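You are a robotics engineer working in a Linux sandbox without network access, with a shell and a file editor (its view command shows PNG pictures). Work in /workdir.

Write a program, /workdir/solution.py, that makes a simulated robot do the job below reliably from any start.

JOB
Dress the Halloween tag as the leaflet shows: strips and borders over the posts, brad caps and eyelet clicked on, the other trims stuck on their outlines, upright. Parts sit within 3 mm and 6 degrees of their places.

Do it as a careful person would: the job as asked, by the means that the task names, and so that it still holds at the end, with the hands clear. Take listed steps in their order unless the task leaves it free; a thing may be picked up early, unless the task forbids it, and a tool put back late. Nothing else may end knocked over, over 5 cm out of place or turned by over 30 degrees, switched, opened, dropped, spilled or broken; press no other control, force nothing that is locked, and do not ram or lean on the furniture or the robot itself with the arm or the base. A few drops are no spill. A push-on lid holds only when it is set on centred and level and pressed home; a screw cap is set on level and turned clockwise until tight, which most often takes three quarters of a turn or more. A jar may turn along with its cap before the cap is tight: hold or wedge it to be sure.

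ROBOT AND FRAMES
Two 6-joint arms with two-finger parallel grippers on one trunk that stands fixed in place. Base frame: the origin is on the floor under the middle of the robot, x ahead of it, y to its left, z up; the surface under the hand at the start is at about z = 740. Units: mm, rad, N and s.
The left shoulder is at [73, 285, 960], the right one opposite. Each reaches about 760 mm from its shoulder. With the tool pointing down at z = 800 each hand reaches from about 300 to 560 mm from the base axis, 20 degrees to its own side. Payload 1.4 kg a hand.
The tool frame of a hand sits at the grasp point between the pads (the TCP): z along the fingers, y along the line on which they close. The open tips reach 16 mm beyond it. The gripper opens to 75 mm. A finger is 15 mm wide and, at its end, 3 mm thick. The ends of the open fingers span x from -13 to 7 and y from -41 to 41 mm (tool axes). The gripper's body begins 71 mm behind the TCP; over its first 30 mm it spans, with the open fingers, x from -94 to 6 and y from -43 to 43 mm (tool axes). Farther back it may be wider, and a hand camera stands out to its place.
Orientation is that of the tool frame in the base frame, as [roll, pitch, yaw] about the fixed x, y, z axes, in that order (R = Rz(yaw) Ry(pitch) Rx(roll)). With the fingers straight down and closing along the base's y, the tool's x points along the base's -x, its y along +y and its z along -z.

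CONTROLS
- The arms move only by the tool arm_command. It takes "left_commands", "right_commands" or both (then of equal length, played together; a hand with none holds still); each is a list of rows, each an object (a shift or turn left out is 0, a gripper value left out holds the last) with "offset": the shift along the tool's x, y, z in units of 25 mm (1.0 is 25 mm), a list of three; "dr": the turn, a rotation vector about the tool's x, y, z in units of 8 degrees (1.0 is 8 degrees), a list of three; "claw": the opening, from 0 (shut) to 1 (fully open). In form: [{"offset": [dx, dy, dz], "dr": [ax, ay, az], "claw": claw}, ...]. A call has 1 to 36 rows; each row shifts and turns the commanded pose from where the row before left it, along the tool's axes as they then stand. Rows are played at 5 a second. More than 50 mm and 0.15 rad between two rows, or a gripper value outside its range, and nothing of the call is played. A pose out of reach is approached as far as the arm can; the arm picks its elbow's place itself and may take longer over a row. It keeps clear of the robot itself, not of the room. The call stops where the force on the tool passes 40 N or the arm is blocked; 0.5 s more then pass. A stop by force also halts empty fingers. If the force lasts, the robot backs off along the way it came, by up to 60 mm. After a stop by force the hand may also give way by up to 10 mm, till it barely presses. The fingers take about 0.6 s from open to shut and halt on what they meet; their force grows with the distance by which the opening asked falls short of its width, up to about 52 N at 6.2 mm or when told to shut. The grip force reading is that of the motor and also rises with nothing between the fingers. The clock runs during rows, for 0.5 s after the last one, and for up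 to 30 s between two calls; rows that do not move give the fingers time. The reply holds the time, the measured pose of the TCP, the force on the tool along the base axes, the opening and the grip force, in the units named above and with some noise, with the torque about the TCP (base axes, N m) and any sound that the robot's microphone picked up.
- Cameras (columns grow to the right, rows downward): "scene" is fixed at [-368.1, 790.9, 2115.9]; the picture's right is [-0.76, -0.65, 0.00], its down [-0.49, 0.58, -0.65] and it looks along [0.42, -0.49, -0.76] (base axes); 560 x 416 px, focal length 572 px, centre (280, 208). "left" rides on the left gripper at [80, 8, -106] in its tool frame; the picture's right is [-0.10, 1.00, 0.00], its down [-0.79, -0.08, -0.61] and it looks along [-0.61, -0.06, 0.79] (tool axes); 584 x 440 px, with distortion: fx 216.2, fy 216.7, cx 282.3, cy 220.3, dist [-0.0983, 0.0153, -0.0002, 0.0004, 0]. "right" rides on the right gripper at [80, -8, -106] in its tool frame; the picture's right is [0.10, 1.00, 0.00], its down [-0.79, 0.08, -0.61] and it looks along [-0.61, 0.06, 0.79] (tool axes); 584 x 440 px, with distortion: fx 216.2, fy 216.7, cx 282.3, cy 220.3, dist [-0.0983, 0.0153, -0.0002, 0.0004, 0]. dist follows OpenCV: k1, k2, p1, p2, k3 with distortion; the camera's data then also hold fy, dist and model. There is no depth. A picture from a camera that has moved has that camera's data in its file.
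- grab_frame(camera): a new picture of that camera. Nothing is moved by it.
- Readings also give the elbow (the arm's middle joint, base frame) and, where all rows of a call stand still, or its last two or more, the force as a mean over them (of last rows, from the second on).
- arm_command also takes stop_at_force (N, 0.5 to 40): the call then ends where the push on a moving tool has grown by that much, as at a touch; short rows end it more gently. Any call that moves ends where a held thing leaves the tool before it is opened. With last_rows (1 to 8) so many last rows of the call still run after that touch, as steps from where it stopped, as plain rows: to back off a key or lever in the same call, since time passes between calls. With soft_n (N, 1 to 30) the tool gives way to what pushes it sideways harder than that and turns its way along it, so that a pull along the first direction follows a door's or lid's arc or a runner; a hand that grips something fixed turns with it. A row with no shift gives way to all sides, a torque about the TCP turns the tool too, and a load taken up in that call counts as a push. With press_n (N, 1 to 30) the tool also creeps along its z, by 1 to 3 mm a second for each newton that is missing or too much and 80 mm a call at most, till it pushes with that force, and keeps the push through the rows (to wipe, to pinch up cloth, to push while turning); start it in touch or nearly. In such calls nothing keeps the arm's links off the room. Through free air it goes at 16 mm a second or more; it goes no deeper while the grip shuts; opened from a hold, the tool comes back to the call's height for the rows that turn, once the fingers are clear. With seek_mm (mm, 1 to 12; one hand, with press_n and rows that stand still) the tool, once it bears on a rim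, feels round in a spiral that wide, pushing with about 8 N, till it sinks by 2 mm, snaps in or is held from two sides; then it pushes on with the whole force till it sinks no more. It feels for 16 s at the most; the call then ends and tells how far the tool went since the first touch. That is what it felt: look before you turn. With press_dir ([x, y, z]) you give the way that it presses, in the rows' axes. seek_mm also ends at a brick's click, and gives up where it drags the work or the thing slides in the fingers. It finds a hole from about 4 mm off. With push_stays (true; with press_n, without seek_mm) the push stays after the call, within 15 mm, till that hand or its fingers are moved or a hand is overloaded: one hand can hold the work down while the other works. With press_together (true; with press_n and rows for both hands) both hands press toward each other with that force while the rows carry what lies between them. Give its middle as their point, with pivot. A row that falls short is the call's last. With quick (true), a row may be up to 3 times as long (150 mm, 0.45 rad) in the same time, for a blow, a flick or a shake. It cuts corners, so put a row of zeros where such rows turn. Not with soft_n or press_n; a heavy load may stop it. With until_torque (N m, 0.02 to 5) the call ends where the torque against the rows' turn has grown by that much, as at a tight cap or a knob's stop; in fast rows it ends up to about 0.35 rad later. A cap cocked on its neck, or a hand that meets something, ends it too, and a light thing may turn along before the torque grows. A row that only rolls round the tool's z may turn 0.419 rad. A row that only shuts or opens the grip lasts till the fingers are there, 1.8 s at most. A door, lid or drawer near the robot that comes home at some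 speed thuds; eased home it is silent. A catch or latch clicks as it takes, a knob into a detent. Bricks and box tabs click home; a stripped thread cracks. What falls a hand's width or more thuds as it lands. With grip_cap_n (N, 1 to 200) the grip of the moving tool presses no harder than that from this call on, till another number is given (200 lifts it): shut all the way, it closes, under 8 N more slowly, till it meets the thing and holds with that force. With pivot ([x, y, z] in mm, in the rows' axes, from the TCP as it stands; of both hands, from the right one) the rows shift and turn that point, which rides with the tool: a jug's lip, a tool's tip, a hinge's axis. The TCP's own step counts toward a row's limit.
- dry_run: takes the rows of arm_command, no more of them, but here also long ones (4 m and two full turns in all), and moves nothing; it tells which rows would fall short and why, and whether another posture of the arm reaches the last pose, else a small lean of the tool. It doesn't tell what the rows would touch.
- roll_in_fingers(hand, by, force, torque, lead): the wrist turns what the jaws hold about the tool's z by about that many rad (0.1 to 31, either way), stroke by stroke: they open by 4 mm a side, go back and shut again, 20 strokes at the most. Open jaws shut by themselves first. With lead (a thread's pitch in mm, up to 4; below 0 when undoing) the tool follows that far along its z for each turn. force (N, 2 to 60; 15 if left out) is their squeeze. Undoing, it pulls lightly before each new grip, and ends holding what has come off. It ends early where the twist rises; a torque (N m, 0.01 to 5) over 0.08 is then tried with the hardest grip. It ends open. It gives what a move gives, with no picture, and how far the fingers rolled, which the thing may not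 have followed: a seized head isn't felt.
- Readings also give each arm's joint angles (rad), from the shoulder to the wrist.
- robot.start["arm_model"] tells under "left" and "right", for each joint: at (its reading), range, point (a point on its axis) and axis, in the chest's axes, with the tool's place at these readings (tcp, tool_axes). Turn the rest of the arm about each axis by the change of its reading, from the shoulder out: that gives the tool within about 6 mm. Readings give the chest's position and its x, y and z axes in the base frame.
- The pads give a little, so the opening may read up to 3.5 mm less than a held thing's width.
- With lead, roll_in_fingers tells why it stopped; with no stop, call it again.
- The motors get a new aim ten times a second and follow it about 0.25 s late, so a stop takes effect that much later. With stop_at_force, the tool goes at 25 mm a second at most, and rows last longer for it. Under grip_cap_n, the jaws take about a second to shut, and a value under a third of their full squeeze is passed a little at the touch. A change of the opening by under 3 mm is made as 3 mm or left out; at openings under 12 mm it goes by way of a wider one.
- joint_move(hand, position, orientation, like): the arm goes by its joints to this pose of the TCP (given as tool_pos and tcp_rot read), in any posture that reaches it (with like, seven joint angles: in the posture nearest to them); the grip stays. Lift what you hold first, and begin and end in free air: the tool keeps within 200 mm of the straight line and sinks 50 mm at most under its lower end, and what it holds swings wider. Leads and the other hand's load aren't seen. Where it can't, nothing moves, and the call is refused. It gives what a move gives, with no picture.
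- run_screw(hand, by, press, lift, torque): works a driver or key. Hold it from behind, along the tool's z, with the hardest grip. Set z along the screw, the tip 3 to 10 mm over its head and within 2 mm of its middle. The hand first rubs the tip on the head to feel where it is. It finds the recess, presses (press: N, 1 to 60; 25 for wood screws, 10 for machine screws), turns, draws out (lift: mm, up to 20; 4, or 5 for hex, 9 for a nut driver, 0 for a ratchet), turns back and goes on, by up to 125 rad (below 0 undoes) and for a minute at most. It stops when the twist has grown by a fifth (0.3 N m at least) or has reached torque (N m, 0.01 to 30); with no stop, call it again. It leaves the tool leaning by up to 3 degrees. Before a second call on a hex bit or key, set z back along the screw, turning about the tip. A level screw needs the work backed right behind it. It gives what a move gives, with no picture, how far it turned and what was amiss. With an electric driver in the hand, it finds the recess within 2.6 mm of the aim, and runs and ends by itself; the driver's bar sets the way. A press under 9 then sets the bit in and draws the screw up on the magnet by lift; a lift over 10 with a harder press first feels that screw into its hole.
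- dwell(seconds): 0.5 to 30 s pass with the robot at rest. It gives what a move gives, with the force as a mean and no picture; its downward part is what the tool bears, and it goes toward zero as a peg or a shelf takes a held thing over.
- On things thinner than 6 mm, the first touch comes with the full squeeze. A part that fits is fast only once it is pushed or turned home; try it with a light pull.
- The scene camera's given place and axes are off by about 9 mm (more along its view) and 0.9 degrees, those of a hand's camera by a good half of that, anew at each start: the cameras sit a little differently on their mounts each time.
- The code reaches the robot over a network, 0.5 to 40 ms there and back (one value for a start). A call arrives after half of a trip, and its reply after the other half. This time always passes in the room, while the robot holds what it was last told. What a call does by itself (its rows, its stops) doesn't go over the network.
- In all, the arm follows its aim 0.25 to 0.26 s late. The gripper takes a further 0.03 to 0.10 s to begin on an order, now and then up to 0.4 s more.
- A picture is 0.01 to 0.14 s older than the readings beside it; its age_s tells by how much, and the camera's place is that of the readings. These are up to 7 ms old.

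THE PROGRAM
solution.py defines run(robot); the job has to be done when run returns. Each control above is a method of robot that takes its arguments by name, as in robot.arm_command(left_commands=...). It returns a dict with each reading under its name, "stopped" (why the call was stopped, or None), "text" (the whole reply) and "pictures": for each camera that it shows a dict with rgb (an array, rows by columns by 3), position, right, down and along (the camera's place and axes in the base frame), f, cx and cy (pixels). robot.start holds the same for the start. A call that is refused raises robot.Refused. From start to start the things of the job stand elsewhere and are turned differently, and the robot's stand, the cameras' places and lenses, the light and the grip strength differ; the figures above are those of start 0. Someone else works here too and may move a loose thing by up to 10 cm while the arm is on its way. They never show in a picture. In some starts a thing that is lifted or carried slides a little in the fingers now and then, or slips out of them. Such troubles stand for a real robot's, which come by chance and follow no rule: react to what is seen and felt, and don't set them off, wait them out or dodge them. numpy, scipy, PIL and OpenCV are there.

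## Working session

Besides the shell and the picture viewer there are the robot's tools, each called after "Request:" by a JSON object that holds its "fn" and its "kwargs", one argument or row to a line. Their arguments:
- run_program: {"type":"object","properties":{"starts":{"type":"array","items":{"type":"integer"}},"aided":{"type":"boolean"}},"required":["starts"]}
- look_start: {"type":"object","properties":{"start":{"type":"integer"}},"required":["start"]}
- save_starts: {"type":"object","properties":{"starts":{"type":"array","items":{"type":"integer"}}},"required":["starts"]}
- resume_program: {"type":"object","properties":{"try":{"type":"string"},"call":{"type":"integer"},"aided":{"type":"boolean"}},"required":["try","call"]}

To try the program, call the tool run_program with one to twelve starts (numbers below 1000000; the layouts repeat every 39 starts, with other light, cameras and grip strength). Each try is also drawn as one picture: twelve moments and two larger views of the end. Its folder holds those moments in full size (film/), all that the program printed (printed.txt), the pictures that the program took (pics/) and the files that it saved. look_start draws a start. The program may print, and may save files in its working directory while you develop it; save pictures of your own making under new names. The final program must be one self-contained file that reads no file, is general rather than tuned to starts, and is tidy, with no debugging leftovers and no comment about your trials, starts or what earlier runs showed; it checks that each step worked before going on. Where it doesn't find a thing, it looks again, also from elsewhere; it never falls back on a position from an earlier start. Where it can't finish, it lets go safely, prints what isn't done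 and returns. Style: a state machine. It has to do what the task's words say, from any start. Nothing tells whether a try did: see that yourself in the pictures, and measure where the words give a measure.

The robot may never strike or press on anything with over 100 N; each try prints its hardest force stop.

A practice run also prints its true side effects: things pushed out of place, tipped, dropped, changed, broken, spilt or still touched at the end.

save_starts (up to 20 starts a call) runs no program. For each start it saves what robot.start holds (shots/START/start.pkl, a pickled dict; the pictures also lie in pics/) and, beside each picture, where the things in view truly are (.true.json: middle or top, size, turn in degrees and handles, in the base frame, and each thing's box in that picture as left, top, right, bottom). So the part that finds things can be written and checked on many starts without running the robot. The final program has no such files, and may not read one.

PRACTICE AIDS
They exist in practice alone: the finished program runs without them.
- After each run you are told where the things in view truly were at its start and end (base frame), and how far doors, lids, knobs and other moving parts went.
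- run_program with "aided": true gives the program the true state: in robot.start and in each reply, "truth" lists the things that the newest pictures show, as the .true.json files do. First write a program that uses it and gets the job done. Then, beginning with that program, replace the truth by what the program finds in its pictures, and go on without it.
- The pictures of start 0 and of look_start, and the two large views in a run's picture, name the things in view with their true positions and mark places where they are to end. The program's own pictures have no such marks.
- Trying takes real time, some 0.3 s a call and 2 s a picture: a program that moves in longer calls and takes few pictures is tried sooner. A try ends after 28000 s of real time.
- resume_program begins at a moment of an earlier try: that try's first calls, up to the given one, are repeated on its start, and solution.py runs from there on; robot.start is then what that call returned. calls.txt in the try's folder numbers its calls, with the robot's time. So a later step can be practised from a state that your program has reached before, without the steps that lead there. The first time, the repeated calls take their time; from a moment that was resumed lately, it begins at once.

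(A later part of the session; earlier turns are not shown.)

```bash
cd /workdir; ls; wc -l src/* dev/e12.py tools/*; cat src/a_geometry.py src/b_kit.py
```

```text
dev
pics
runs
shots
solution.py
src
start0
tmp
tools
  155 src/a_geometry.py
  182 src/b_kit.py
  203 src/c_vision.py
  285 src/d_arm.py
  114 src/e_room.py
   53 dev/e12.py
   29 tools/ba.py
   69 tools/ba2.py
   19 tools/ba3.py
   28 tools/ba4.py
   10 tools/ba5.py
    7 tools/c1.py
   18 tools/c2.py
    5 tools/crop.py
   57 tools/fing.py
    9 tools/fr.py
    8 tools/fr2.py
   13 tools/fr3.py
   41 tools/kfit.py
   46 tools/kin.py
   13 tools/lay.py
   46 tools/lib.py
   20 tools/m1.py
   17 tools/mont.py
   24 tools/mos.py
   18 tools/plt.py
    6 tools/show.py
    9 tools/t1.py
   16 tools/t2.py
   12 tools/t3.py
   13 tools/t4.py
   15 tools/t5.py
   22 tools/t6.py
   19 tools/t7.py
   11 tools/t8.py
    7 tools/tab.py
   29 tools/vis.py
 1648 total
"""Dress the Halloween tag with two arms and their hand cameras.

All work is done in the tag's frame: the origin is the middle of its top face, x points
to the eyelet end, z up.  The tag's print tells each hand where it truly is; the kit's
parts are known by their shapes and prints and are looked for in the pictures.
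Lengths are in mm, angles in rad unless a name says degrees, poses are 4 x 4 matrices.
"""
import contextlib
import enum
import functools
import itertools
import math
from dataclasses import dataclass, field

import cv2
import numpy as np
from scipy.spatial import ConvexHull
from scipy.spatial.transform import Rotation

cv2.setNumThreads(1)

# ---------------------------------------------------------------- geometry

EX, EY, EZ = np.eye(3)
DEG = math.pi / 180


def rot(vector):
    return cv2.Rodrigues(np.asarray(vector, float))[0]


def rotvec(matrix):
    return Rotation.from_matrix(matrix[:3, :3]).as_rotvec()


def frame(position=(0, 0, 0), rotation=None):
    pose = np.eye(4)
    pose[:3, 3] = position
    if rotation is not None:
        pose[:3, :3] = rotation
    return pose


def flat(x, y, z, yaw=0.0):
    return frame((x, y, z), rot(EZ * yaw))


def inv(pose):
    return frame(-pose[:3, 3] @ pose[:3, :3], pose[:3, :3].T)


def carry(pose, points):
    return np.asarray(points, float) @ pose[:3, :3].T + pose[:3, 3]


def shifted(pose, by):
    return frame(by) @ pose


def twist(six):
    return frame(six[:3], rot(six[3:]))


def untwist(pose):
    return np.r_[pose[:3, 3], rotvec(pose)]


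def blend(a, b, share):
    turn = rot(rotvec(b[:3, :3] @ a[:3, :3].T) * share)
    return frame(a[:3, 3] + (b[:3, 3] - a[:3, 3]) * share, turn @ a[:3, :3])


def unit(vector):
    vector = np.asarray(vector, float)
    return vector / (np.linalg.norm(vector, axis=-1, keepdims=True) + 1e-12)


def norm(vector):
    return float(np.linalg.norm(vector))


def angle_between(a, b):
    return math.acos(np.clip(unit(a) @ unit(b), -1, 1))


def yaw_of(pose):
    return math.atan2(pose[1, 0], pose[0, 0])


def spread(mm, degrees):
    """Covariance of a pose from the scatter of its place and its turn, one value or three each."""
    return np.diag(np.r_[np.ones(3) * mm, np.ones(3) * degrees * DEG] ** 2)


def ring(radius, count=24, centre=(0, 0)):
    angle = np.arange(count) * 2 * math.pi / count
    return np.c_[np.cos(angle), np.sin(angle)] * radius + centre


def box(x0, x1, y0, y1):
    return np.array([[x0, y0], [x1, y0], [x1, y1], [x0, y1]], float)


def mirrored(*numbers):
    """A closed outline from its half with y >= 0."""
    half = pairs(*numbers)
    return np.r_[half, [p * (1, -1) for p in half[::-1] if p[1] != 0]]


def union(*outlines):
    """The outline of several that overlap."""
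    canvas = np.zeros((1400, 1400), np.uint8)
    for outline in outlines:
        cv2.fillPoly(canvas, [np.round(np.asarray(outline) * 10 + 700).astype(np.int32)], 1)
    contour = max(cv2.findContours(canvas, cv2.RETR_EXTERNAL, cv2.CHAIN_APPROX_NONE)[0], key=len)
    return (cv2.approxPolyDP(contour, 1.5, True)[:, 0] - 700) / 10


def pairs(*numbers):
    return np.reshape(numbers, (-1, 2)).astype(float)


def at_height(outline, z):
    return np.c_[outline, np.full(len(outline), float(z))]


def prism(outline, z0, z1):
    return np.r_[at_height(outline, z0), at_height(outline, z1)]


def lathe(*profile):
    return np.concatenate([at_height(ring(radius, 32), z) for radius, z in profile])


class Solid:
    """A convex body."""

    def __init__(self, corners, tint=None):
        hull = ConvexHull(corners)
        self.corners = np.asarray(corners, float)[hull.vertices]
        self.planes = np.unique(hull.equations.round(5), axis=0)
        self.tint = tint

    def depth(self, points):
        """Distance outside the body (a lower bound near edges); negative inside."""
        return (points @ self.planes[:, :3].T + self.planes[:, 3]).max(-1)

    def hides(self, eye, points, margin=0.0):
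        """Which of the points lie behind this body, grown by the margin, seen from the eye."""
        start = self.planes[:, :3] @ eye + self.planes[:, 3] - margin
        slope = (points - eye) @ self.planes[:, :3].T
        cross = -start / np.where(abs(slope) < 1e-9, 1e-9, slope)
        enter = np.where(slope < 0, cross, 0).max(1)
        leave = np.where(slope >= 0, cross, 1).min(1)
        return (enter < leave) & (enter < 1)


# ---------------------------------------------------------------- the kit

TABLE_Z, BOARD_Z, STAND_Z = -13.0, -5.0, 3.0        # heights in the tag's frame
BOARD = box(-180, 150, -330, 330)

# Tints: the change of log colour (r, g, b) from outside a patch to inside it.
LIGHT, DARK = np.array([1, 1, 1]) / 3, np.array([-1, -1, -1]) / 3
GOLD, ORANGE, RED = np.array([0, 0.6, -0.6]), np.array([0.7, -0.3, -0.4]), np.array([1.0, 0, 0])
PURPLE, GREEN, WHITE = np.array([0, -0.8, 0.8]), np.array([-1.0, 1.0, 0]), np.array([-0.5, 0, 1.0])
NO_PROBES = np.zeros((0, 14))


def probe_rows(points, along, outward, tint, width=0.0, room=99.0):
    """Probes: place, direction along and out of the edge, tint, width (lines only), free room beside it."""
    return np.c_[points, along, outward, np.tile(np.r_[tint, width, room], (len(points), 1))]


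def edge(outline, z, tint, pitch=2.0, **kind):
    """Probes round a closed outline at height z."""
    outline = np.asarray(outline, np.float32)
    if cv2.contourArea(outline, oriented=True) < 0:
        outline = outline[::-1]
    outline = at_height(np.r_[outline, outline[:1]], z)
    sides = np.diff(outline, axis=0)
    run = np.r_[0, np.cumsum(np.linalg.norm(sides, axis=1))]
    count = max(6, round(run[-1] / pitch))
    marks = (np.arange(count) + 0.5) / count * run[-1]
    points = np.stack([np.interp(marks, run, outline[:, k]) for k in range(3)], 1)
    along = unit(sides)[np.searchsorted(run, marks) - 1]
    return probe_rows(points, along, np.cross(along, EZ), tint, **kind)


def dots(centres, size, room):
    points = at_height(centres, 0)
    return np.concatenate([probe_rows(points, np.tile(a, (len(points), 1)), np.tile(b, (len(points), 1)),
                                      LIGHT, size, room) for a, b in ((EX, EY), (EY, EX))])


class Shape:
    """What a thing looks like.

    marks: edges printed on its top; rim: the top edge of a wall that reaches down to the foot;
    solids: convex bodies, of which those with a tint are known by their outline.
    """

    def __init__(self, marks=(), rim=(), solids=(), contrast=0.15, facing_up=True, foot=0.0):
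        self.marks, self.rim = np.concatenate([NO_PROBES, *marks]), np.concatenate([NO_PROBES, *rim])
        self.solids, self.contrast, self.facing_up, self.foot = solids, contrast, facing_up, foot


@dataclass
class Kind:
    """A sort of part.  Its own frame lies at the middle of its underside, x toward the tag's top."""
    name: str
    shape: Shape
    outline: np.ndarray
    height: float
    grips: list = field(default_factory=list)       # x, y, heading of the closing line (degrees), width
    tint: np.ndarray = None                         # round parts are found by their colour

    @property
    def radius(self):
        return float(np.linalg.norm(self.outline, axis=1).max())

    @property
    def round(self):
        return self.tint is not None


TAG_OUTLINE = mirrored(120, 36, 96, 60, -120, 60)
POSTS, POST_HEIGHT, EYELET_HOLE = pairs(76, 50, 76, -50, -100, 50, -100, -50), 11.5, (104, 0)
STARS = np.array([(11 * i, 11 * j + 5.5 * (i % 2)) for i in range(-10, 11) for j in range(-5, 6 - i % 2)])
STARS = STARS[STARS[:, 0] + abs(STARS[:, 1]) < 150]
PLAQUE = mirrored(14.1, 0, 11.9, 17.5, 0, 15.0, -11.9, 17.5, -14.1, 0)
BOTTLE = mirrored(17.4, 6, 15.7, 10.2, 11.5, 11.8, -3.5, 11.8, -7.6, 10.2, -9.3, 6, -9.8, 3, -15.5, 3, -16.2, 5,
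                  -17.6, 5)[:, ::-1]
TAG_LINES = [box(7, 59, -37.1, 37.1), PLAQUE + (-20, 20.5), BOTTLE + (-20, -20.5),
             *(ring(11.1, 32, (-59, y)) for y in (28, 0, -28))]
TAG = Shape([*(edge(line, 0, LIGHT, 4, width=1.0, room=12) for line in TAG_LINES), dots(STARS, 3.0, 4.5)],
            [edge(TAG_OUTLINE, 0, DARK, 6)], contrast=0.07, foot=BOARD_Z)
TAG_BODY = Shape([edge(TAG_OUTLINE, 0, DARK, 6)], contrast=0.12)


def holes(*centres):
    return [edge(ring(2.85, 16, centre), 3, DARK, 1.5, room=4) for centre in centres]


def strip_kind():
    outline = box(-102, 102, -7, 7)
    ends = edge(outline, 3, ORANGE, 1.5)
    shape = Shape(holes((88, 0), (-88, 0)), [edge(outline, 3, ORANGE, 4), ends[abs(ends[:, 0]) > 101]], contrast=0.1)
    return Kind("strip", shape, outline, 3, [(x, 0, 90, 14) for x in (0, -25, -50)])


def bone_kind():
    bone = union(pairs(-4.3, 7.6, 0.1, 8.8, 4.3, -7.6, -0.1, -8.8),
                 *(ring(2.9, 24, np.multiply(centre, side)) for centre in ((-0.5, 8.7), (-3.7, 7.8)) for side in (1, -1)))
    outline = union(box(-7.5, 7.5, -60, 60), *(ring(5, 24, (x, y * 8.9)) for x in (-5, 5) for y in range(-4, 5)))
    shape = Shape([*(edge(bone + (0, y), 3, LIGHT, room=4) for y in (27, 0, -27)), *holes((0, 50), (0, -50))],
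                  [edge(outline, 3, -RED, 2.5)])
    return Kind("bone border", shape, outline, 3, [(0, y, 0, 20) for y in (0, 18, -18, 31, -31)])


def pumpkin_kind():
    wide = mirrored(4.2, 0, 3.6, 5.8, 0.3, 9.3, -4, 10.6, -8, 9.7, -11.2, 6.6, -12.3, 0)
    tall = mirrored(7.4, 0, 7.1, 4, 4, 7, -2, 8.4, -7, 7.6, -11, 4.7, -12.3, 0)
    outline = np.r_[pairs(15.3, -29, 13.7, 15, 10.5, 36), mirrored(6.6, 38, 6.6, 60, -9.2, 60, -9.2, 40, -14.3, 40)]
    rim = edge(outline, 3, -RED, 2.5)
    bodies = np.concatenate([edge(body + (0, y), 3, RED, room=5)
                             for body, y in ((wide, 28.6), (tall, 9.5), (wide, -9.4), (tall, -28.7))])
    clear = (abs(bodies[:, 7]) < 0.8) | (abs(bodies[:, 1]) > 35)
    eyes = [edge(ring(1, 12) * (2.6, 1.5) + (-0.1, y), 3, -RED, room=3) for y in (12.5, 6.4, -25.6, -31.6)]
    shape = Shape([bodies[clear], *eyes, *holes((0, 50), (0, -50))], [rim[rim[:, 0] < 6.7]])
    return Kind("pumpkin border", shape, outline, 3, [(0, y, 0, 29) for y in (9, -29)])


def cat_kind():
    cat = pairs(7.8, -13.2, 5.2, -16.3, 5.3, -20, 7.8, -23.3, 0, -23.8, -3.4, -22, -7, -25, -12, -26.2, -17.7, -25.3,
                -18, -27.3, -21.1, -27.3, -21.1, -11.2, -17.7, -11.2, -17.4, -12.7, -12, -11.8, -7, -13, -3.5, -15.4, 0, -12.8)
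    moon = pairs(21, 22.3, 21, 26.5, 18, 30.6, 13, 32.2, 8, 30.7, 5, 26.5, 4.7, 23, 5.8, 20, 8.3, 17.4, 7.8, 22, 10, 25.3,
                 14, 26.7, 18, 25.6)
    outline = box(-27, 27, -38, 38)
    shape = Shape([edge(cat, 5, DARK, 1.5), edge(moon, 5, LIGHT, 3, room=4), edge(box(-24.6, 24.6, -35.4, 35.4), 5, -ORANGE, 4)],
                  [edge(outline, 5, ORANGE, 4)], contrast=0.1)
    return Kind("cat picture", shape, outline, 5, [(0, y, 0, 54) for y in (0, 14, -14, 26, -26)])


def bat_kind():
    outline = mirrored(6, 2.7, 3.3, 3, 3.3, 6, 5.5, 9, -0.5, 17.5, -1, 12.7, -4.5, 10.2, -3.3, 7.3, -5.7, 4.2, -6.1, 0)
    return Kind("bat", Shape(rim=[edge(outline, 7, DARK, 1.2)], contrast=0.25), outline, 7, [(0, 0, 0, 12), (0, 0, 90, 35)])


def label_kind(name, face, tint, grips):
    outline = face * (np.ptp(face, axis=0) + 1.8) / np.ptp(face, axis=0)
    return Kind(name, Shape([edge(face, 7, tint, 1.5)], contrast=0.25), outline, 7, grips)


def rosette_kind(name, tint):
    shape = Shape([edge(ring(4.55), 13, WHITE, 1.2, room=5)], solids=[Solid(lathe((11.35, 0), (11.35, 13)), tint)])
    return Kind(name, shape, ring(11.6), 13, tint=tint)


STRIP, BONES, PUMPKINS, CAT, BAT = strip_kind(), bone_kind(), pumpkin_kind(), cat_kind(), bat_kind()
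POISON = label_kind("poison label", PLAQUE, LIGHT, [(0, 0, 0, 30), (0, 0, 90, 32)])
VENOM = label_kind("venom label", BOTTLE, np.array([0, 1.0, 0]), [(0, 4, 0, 25), (0, 0, 90, 37)])
ROSETTES = [rosette_kind("orange rosette", ORANGE), rosette_kind("purple rosette", PURPLE), rosette_kind("green rosette", GREEN)]
CAP = Kind("brad cap", Shape(solids=[Solid(lathe((8, 0), (8, 9), (6.5, 10.8), (3.5, 11.8), (0.1, 12.1)), GOLD)]),
           ring(8), 12, tint=GOLD)
EYELET = Kind("eyelet", Shape(solids=[Solid(lathe((9, 0), (9, 8)), GOLD), Solid(lathe((3.3, -4.5), (4.3, -3.3), (4.3, 0)), GOLD),
                                      Solid(lathe((3.2, 11), (10, 26)), WHITE)]), ring(9), 27, tint=GOLD)
STAND = Kind("stand", Shape([edge(box(-9, 9, -9, 9), 8, LIGHT)]), box(-9, 9, -9, 9), 8)

# The hand, in the tool's frame, with y counted from a finger's inner face.
TIP, TIP_HALF_WIDTH = 14.8, 7.0
FINGER_EDGE = np.array([(6.5, 22.9, -50.0), (6.6, 15.6, -32.5), (6.4, 7.5, -13.0), (6.4, 5.1, 0.3), (6.5, 2.6, 14.0),
                        (5.3, 0.4, 14.9), (-4.4, 0.0, 14.1), (-17.1, 0.1, 0.4), (-30.1, 1.0, -14.2), (-43.4, 1.9, -28.8)])
FINGER_CUTS = np.array([(TIP, -7, 7, 0, 3), (8, -12, 7, 0, 4), (0, -18, 7, 0, 5.3), (-13, -32, 7, 0.5, 8),
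                        (-32, -60, 7, 1, 16), (-43, -92, 8, 2, 21), (-66, -92, 11, 3, 24)])     # z, x range, y range
FINGER_SOLIDS = [[Solid(np.concatenate([at_height(box(*cut[1:]) * (1, side), cut[0]) for cut in cuts]))
                  for cuts in (FINGER_CUTS[:4], FINGER_CUTS[3:])] for side in (1, -1)]
HAND_BODY = Solid(prism(box(-94, 11, -45, 45), -190, -64))
CAMERA_BODY = Solid(prism(box(66, 102, -24, 24), -138, -97))


def finger_shape(gap):
    """The outlines that the two fingers show to their own camera."""
    groups = []
    for side in (1, -1):
        corners = (FINGER_EDGE + EY * gap / 2) * (1, side, 1)
        for a, b in zip(corners, corners[1:]):
            count = 2 + int(norm(b - a) / 3.5)
            points = a + (b - a) * (np.arange(count)[:, None] + 0.5) / count
            along = np.tile(unit(b - a), (count, 1))
            groups.append(probe_rows(points, along, -side * unit(np.cross(along, points - (80, 0, -106))), DARK))
    return Shape(groups, contrast=0.25, facing_up=False)


def hand_blockers(tool, gap):
    return [(HAND_BODY, tool)] + [(solid, tool @ frame(EY * side * gap / 2))
                                  for side, solids in zip((1, -1), FINGER_SOLIDS) for solid in solids]
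```

```bash
cd /workdir; cat src/c_vision.py
```

```text
# ---------------------------------------------------------------- pictures and pose fitting

SAMPLES = np.arange(-6, 7)
STEP_FILTER = -SAMPLES * np.exp(-SAMPLES ** 2 / 4.5)
STEP_FILTER /= STEP_FILTER[:6].sum()
LINE_FILTER = (1 - SAMPLES ** 2 / 5) * np.exp(-SAMPLES ** 2 / 10)
LINE_FILTER = (LINE_FILTER - LINE_FILTER.mean()) / 2.5


@dataclass
class Fit:
    pose: np.ndarray        # in the tag's frame
    cov: np.ndarray         # in the thing's own axes
    score: float            # share of the probes in view that found their edge
    count: int              # how many did


class View:
    """One picture of a hand camera, with the camera's place and what stands in its way."""

    def __init__(self, picture):
        self.rgb = np.asarray(picture["rgb"], np.float32)
        self.focal = np.array([picture["f"], picture.get("fy", picture["f"])])
        self.centre = np.array([picture["cx"], picture["cy"]]) - 0.5
        self.dist = np.array(picture.get("dist", np.zeros(5)), float)
        self.pose = np.eye(4)
        self.blockers = []

    def project(self, points):
        local = carry(inv(self.pose), points)
        xy = local[..., :2] / np.maximum(local[..., 2:], 1.0)
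        x, y = xy[..., :1], xy[..., 1:]
        r2 = np.minimum(x * x + y * y, 9)
        k1, k2, p1, p2, k3 = self.dist
        xy = xy * (1 + r2 * (k1 + r2 * (k2 + r2 * k3)))
        xy += np.concatenate([2 * p1 * x * y + p2 * (r2 + 2 * x * x), 2 * p2 * x * y + p1 * (r2 + 2 * y * y)], -1)
        return np.where(local[..., 2:] > 5, xy * self.focal + self.centre, -1e4)

    def rays(self, pixels):
        matrix = np.array([[self.focal[0], 0, self.centre[0]], [0, self.focal[1], self.centre[1]], [0, 0, 1]])
        xy = cv2.undistortPointsIter(np.reshape(pixels, (-1, 1, 2)).astype(float), matrix, self.dist,
                                     None, None, (3, 20, 1e-6)).reshape(-1, 2)
        return unit(at_height(xy, 1) @ self.pose[:3, :3].T)

    def on_plane(self, pixels, z):
        eye, rays = self.pose[:3, 3], self.rays(pixels)
        return eye + rays * ((z - eye[2]) / np.minimum(rays[:, 2], -1e-3))[:, None]

    def sample(self, pixels):
        pixels = np.asarray(pixels, np.float32)
        return cv2.remap(self.rgb, pixels.reshape(len(pixels), -1, 2), None, cv2.INTER_CUBIC,
                         borderMode=cv2.BORDER_REPLICATE).reshape(*pixels.shape[:-1], 3)

    def sees(self, points, margin=1.0):
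        pixels = self.project(points)
        seen = (pixels > 4).all(1) & (pixels < np.array(self.rgb.shape[1::-1]) - 5).all(1)
        for solid, pose in self.blockers:
            back = inv(pose)
            seen &= ~solid.hides(carry(back, self.pose[:3, 3]), carry(back, points), margin)
        return seen

    def silhouette(self, solid, pose):
        """Probes round the outline that a convex body shows."""
        pixels = self.project(carry(pose, solid.corners))
        local = carry(inv(self.pose) @ pose, solid.corners)
        if (local[:, 2] < 5).any():
            return NO_PROBES
        order = cv2.convexHull((local[:, :2] / local[:, 2:]).astype(np.float32), returnPoints=False).ravel()
        order = np.r_[order, order[0]]
        corners = solid.corners[order]
        run = np.r_[0, np.cumsum(np.linalg.norm(np.diff(pixels[order], axis=0), axis=1))]
        count = int(np.clip(run[-1] / 3, 16, 160))
        marks = (np.arange(count) + 0.5) / count * run[-1]
        points = np.stack([np.interp(marks, run, corners[:, k]) for k in range(3)], 1)
        along = unit(np.diff(corners, axis=0))[np.searchsorted(run, marks) - 1]
        outward = unit(np.cross(along, points - carry(inv(pose), self.pose[:3, 3])))
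        return probe_rows(points, along, outward, solid.tint)

    def probes(self, shape, pose):
        """The shape's probes that this picture should show."""
        eye = carry(inv(pose), self.pose[:3, 3])
        rim = shape.rim.copy()
        rim[((eye - rim[:, :3]) * rim[:, 6:9]).sum(1) > 0, 2] = shape.foot
        groups = [rim, shape.marks[shape.marks[:, 2] < eye[2]] if shape.facing_up else shape.marks]
        for solid in shape.solids:
            if solid.tint is not None:
                rows = self.silhouette(solid, pose)
                for other in shape.solids:
                    if other is not solid:
                        rows = rows[~other.hides(eye, rows[:, :3], 0.3)]
                groups.append(rows)
        rows = np.concatenate(groups)
        return rows[self.sees(carry(pose, rows[:, :3]))] if len(rows) else rows

    def measure(self, rows, pose, reach):
        """Look for each probe's edge across its line, up to reach pixels away.

        Gives the offsets in pixels, their rates of change with the pose, the contrasts,
        and which probes were fit to be used.
        """
        points, turn = carry(pose, rows[:, :3]), pose[:3, :3]
        pixels = self.project(points)
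        rate = np.stack([self.project(points + 0.05 * axis) - pixels for axis in turn.T], -1) / 0.05
        along = unit(np.einsum("nij,nj->ni", rate, rows[:, 3:6]))
        across = np.c_[along[:, 1], -along[:, 0]]
        scale = np.einsum("ni,nij,nj->n", across, rate, rows[:, 6:9])
        across *= np.sign(scale)[:, None]
        width, room = rows[:, 12] * abs(scale), rows[:, 13] * abs(scale)
        pitch = np.maximum(np.maximum(0.5, width / 5), reach / 12)
        half = int(math.ceil(reach / max(0.5, reach / 12))) + 1
        offsets = np.arange(-half - 6, half + 7) * pitch[:, None]
        line = pixels[:, None] + offsets[..., None] * across[:, None]
        profile = sum(self.sample(line + side * along[:, None]) for side in (-0.8, 0, 0.8)) / 3 + 12
        signal = np.log(np.maximum(profile, 1)) if reach > 3 else profile / profile.mean(1, keepdims=True)
        windows = np.lib.stride_tricks.sliding_window_view(signal, 13, 1)
        change = np.einsum("nsck,nk->nsc", windows, np.where(rows[:, 12:13] > 0, LINE_FILTER, STEP_FILTER))
        answer = np.einsum("nsc,nc->ns", change, rows[:, 9:12])
        glare = profile[:, 6:-6].min(2).max(1) > 205
        either = np.maximum(answer, change.mean(2) * 0.7)
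        answer = np.where((glare & (rows[:, 9] > 0))[:, None], either, answer)
        left, middle, right, offsets = answer[:, :-2], answer[:, 1:-1], answer[:, 2:], offsets[:, 7:-7]
        peaks = (middle >= left) & (middle > right) & (abs(offsets) <= np.minimum(reach + 0.5, room)[:, None])
        merit = np.where(peaks, middle * np.exp(-0.5 * (offsets / reach) ** 2), -1)
        pick = np.arange(len(rows)), merit.argmax(1)
        bend = np.minimum(left[pick] - 2 * middle[pick] + right[pick], -1e-9)
        offset = offsets[pick] + pitch * np.clip(0.5 * (left[pick] - right[pick]) / bend, -1, 1)
        gradient = np.einsum("ni,nij->nj", across, rate)
        usable = room >= min(reach, 8)
        contrast = np.where((merit[pick] > 0) & usable, middle[pick], 0)
        return offset, np.c_[gradient, np.cross(rows[:, :3], gradient)], contrast, usable

    def fit(self, shape, guess, cov, reach=5.0, start=None):
        """Move a shape from its guessed pose, with that covariance, onto its edges in the picture."""
        pose, prior = guess if start is None else start, np.linalg.inv(cov)
        reaches = np.geomspace(reach, 1.5, 2 + int(2.2 * math.log(reach / 1.5)))
        for reach in reaches:
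            rows = self.probes(shape, pose)
            if len(rows) < 6:
                return Fit(guess, cov, 0.0, 0)
            offset, rate, contrast, usable = self.measure(rows, pose, reach)
            trust = np.clip(contrast / shape.contrast - 0.5, 0, 1)
            moved, step = untwist(inv(guess) @ pose), np.zeros(6)
            for slack in np.geomspace(reach, max(0.3, reach / 6), 5):
                miss = offset - rate @ step
                weight = trust / (1 + (miss / slack) ** 2) ** 2
                weight *= min(1, 60 / (weight.sum() + 1e-9)) / max(0.35, reach / 5) ** 2
                known = prior + rate.T @ (rate * weight[:, None])
                step = np.linalg.solve(known, rate.T @ (weight * offset) - prior @ moved)
            pose = pose @ twist(step)
        found = int(((abs(offset - rate @ step) < 0.8) & (contrast > shape.contrast * 0.7)).sum())
        return Fit(pose, np.linalg.inv(known), found / max(usable.sum(), 1), found)

    def from_above(self, centre, half, z, step):
        """The plane at height z as a square picture in log colour, and where it is in view."""
        count = 4 * int(half / step / 4 + 1)
        axis = np.arange(-count, count + 1, 4) * step
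        coarse = at_height(np.stack(np.meshgrid(axis, axis, indexing="ij"), -1).reshape(-1, 2) + centre[:2], z)
        layers = np.c_[self.project(coarse), self.sees(coarse, 2.0)].reshape(len(axis), -1, 3).astype(np.float32)
        layers = cv2.warpAffine(layers, np.eye(2, 3) * 4, (2 * count + 1,) * 2)
        return np.log(np.maximum(self.sample(layers[..., :2]), 0) + 12), layers[..., 2] > 0.99

    def scan(self, shape, centre, half, z, yaws, step=1.25, count=3):
        """Likely poses of a flat shape that lies at height z, up to half away from the centre."""
        rows = np.r_[shape.marks, shape.rim]
        rows = rows[::1 + len(rows) // 130]
        border = int(np.linalg.norm(rows[:, :2], axis=1).max() / step) + 2
        image, seen = self.from_above(centre, half + border * step, z + rows[:, 2].max(), step)
        size = len(image) - 2 * border

        @functools.lru_cache(None)
        def slopes(tint):
            level = cv2.GaussianBlur(image @ np.float32(tint), (0, 0), 0.8)
            return np.gradient(level)

        @functools.lru_cache(None)
        def answer(tint, heading):
            along_x, along_y = slopes(tint)
            steep = np.hypot(along_x, along_y) + 1e-6
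            facing = -(along_x * math.cos(heading * math.pi / 8) + along_y * math.sin(heading * math.pi / 8)) / steep
            value = np.maximum(facing, 0) ** 4 * np.minimum(steep / (0.3 * shape.contrast), 1) ** 2
            return np.where(seen, cv2.dilate(value, np.ones((3, 3))), np.float32(0.4))

        scores = np.zeros((len(yaws), size, size), np.float32)
        for score, yaw in zip(scores, yaws):
            cells = np.round(rows[:, :3] @ rot(EZ * yaw).T / step).astype(int) + border
            headings = np.round((np.arctan2(rows[:, 7], rows[:, 6]) + yaw) * 8 / math.pi).astype(int) % 16
            for (i, j, _), heading, tint in zip(cells, headings, rows[:, 9:12]):
                score += answer(tuple(tint), heading)[i:i + size, j:j + size]
        best, poses = cv2.GaussianBlur(scores.max(0), (0, 0), 0.7) / len(rows), []
        while len(poses) < count and best.max() > 0.5:
            i, j = np.unravel_index(best.argmax(), best.shape)
            poses.append(flat(*(centre[:2] + (np.array([i, j]) - size // 2) * step), z, yaws[scores[:, i, j].argmax()]))
            cv2.circle(best, (int(j), int(i)), int(12 / step), 0, -1)
        return poses

    def patches(self, tint, least=0.25):
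        """Middles of the patches that stand out from their surroundings by this tint, strongest first."""
        level = cv2.GaussianBlur(np.log(self.rgb + 12) @ np.float32(tint), (0, 0), 1.2)
        level -= cv2.morphologyEx(level, cv2.MORPH_OPEN, np.ones((61, 61), np.uint8))
        count, labels, _, middles = cv2.connectedComponentsWithStats((level > least).astype(np.uint8))
        return middles[1:]
```

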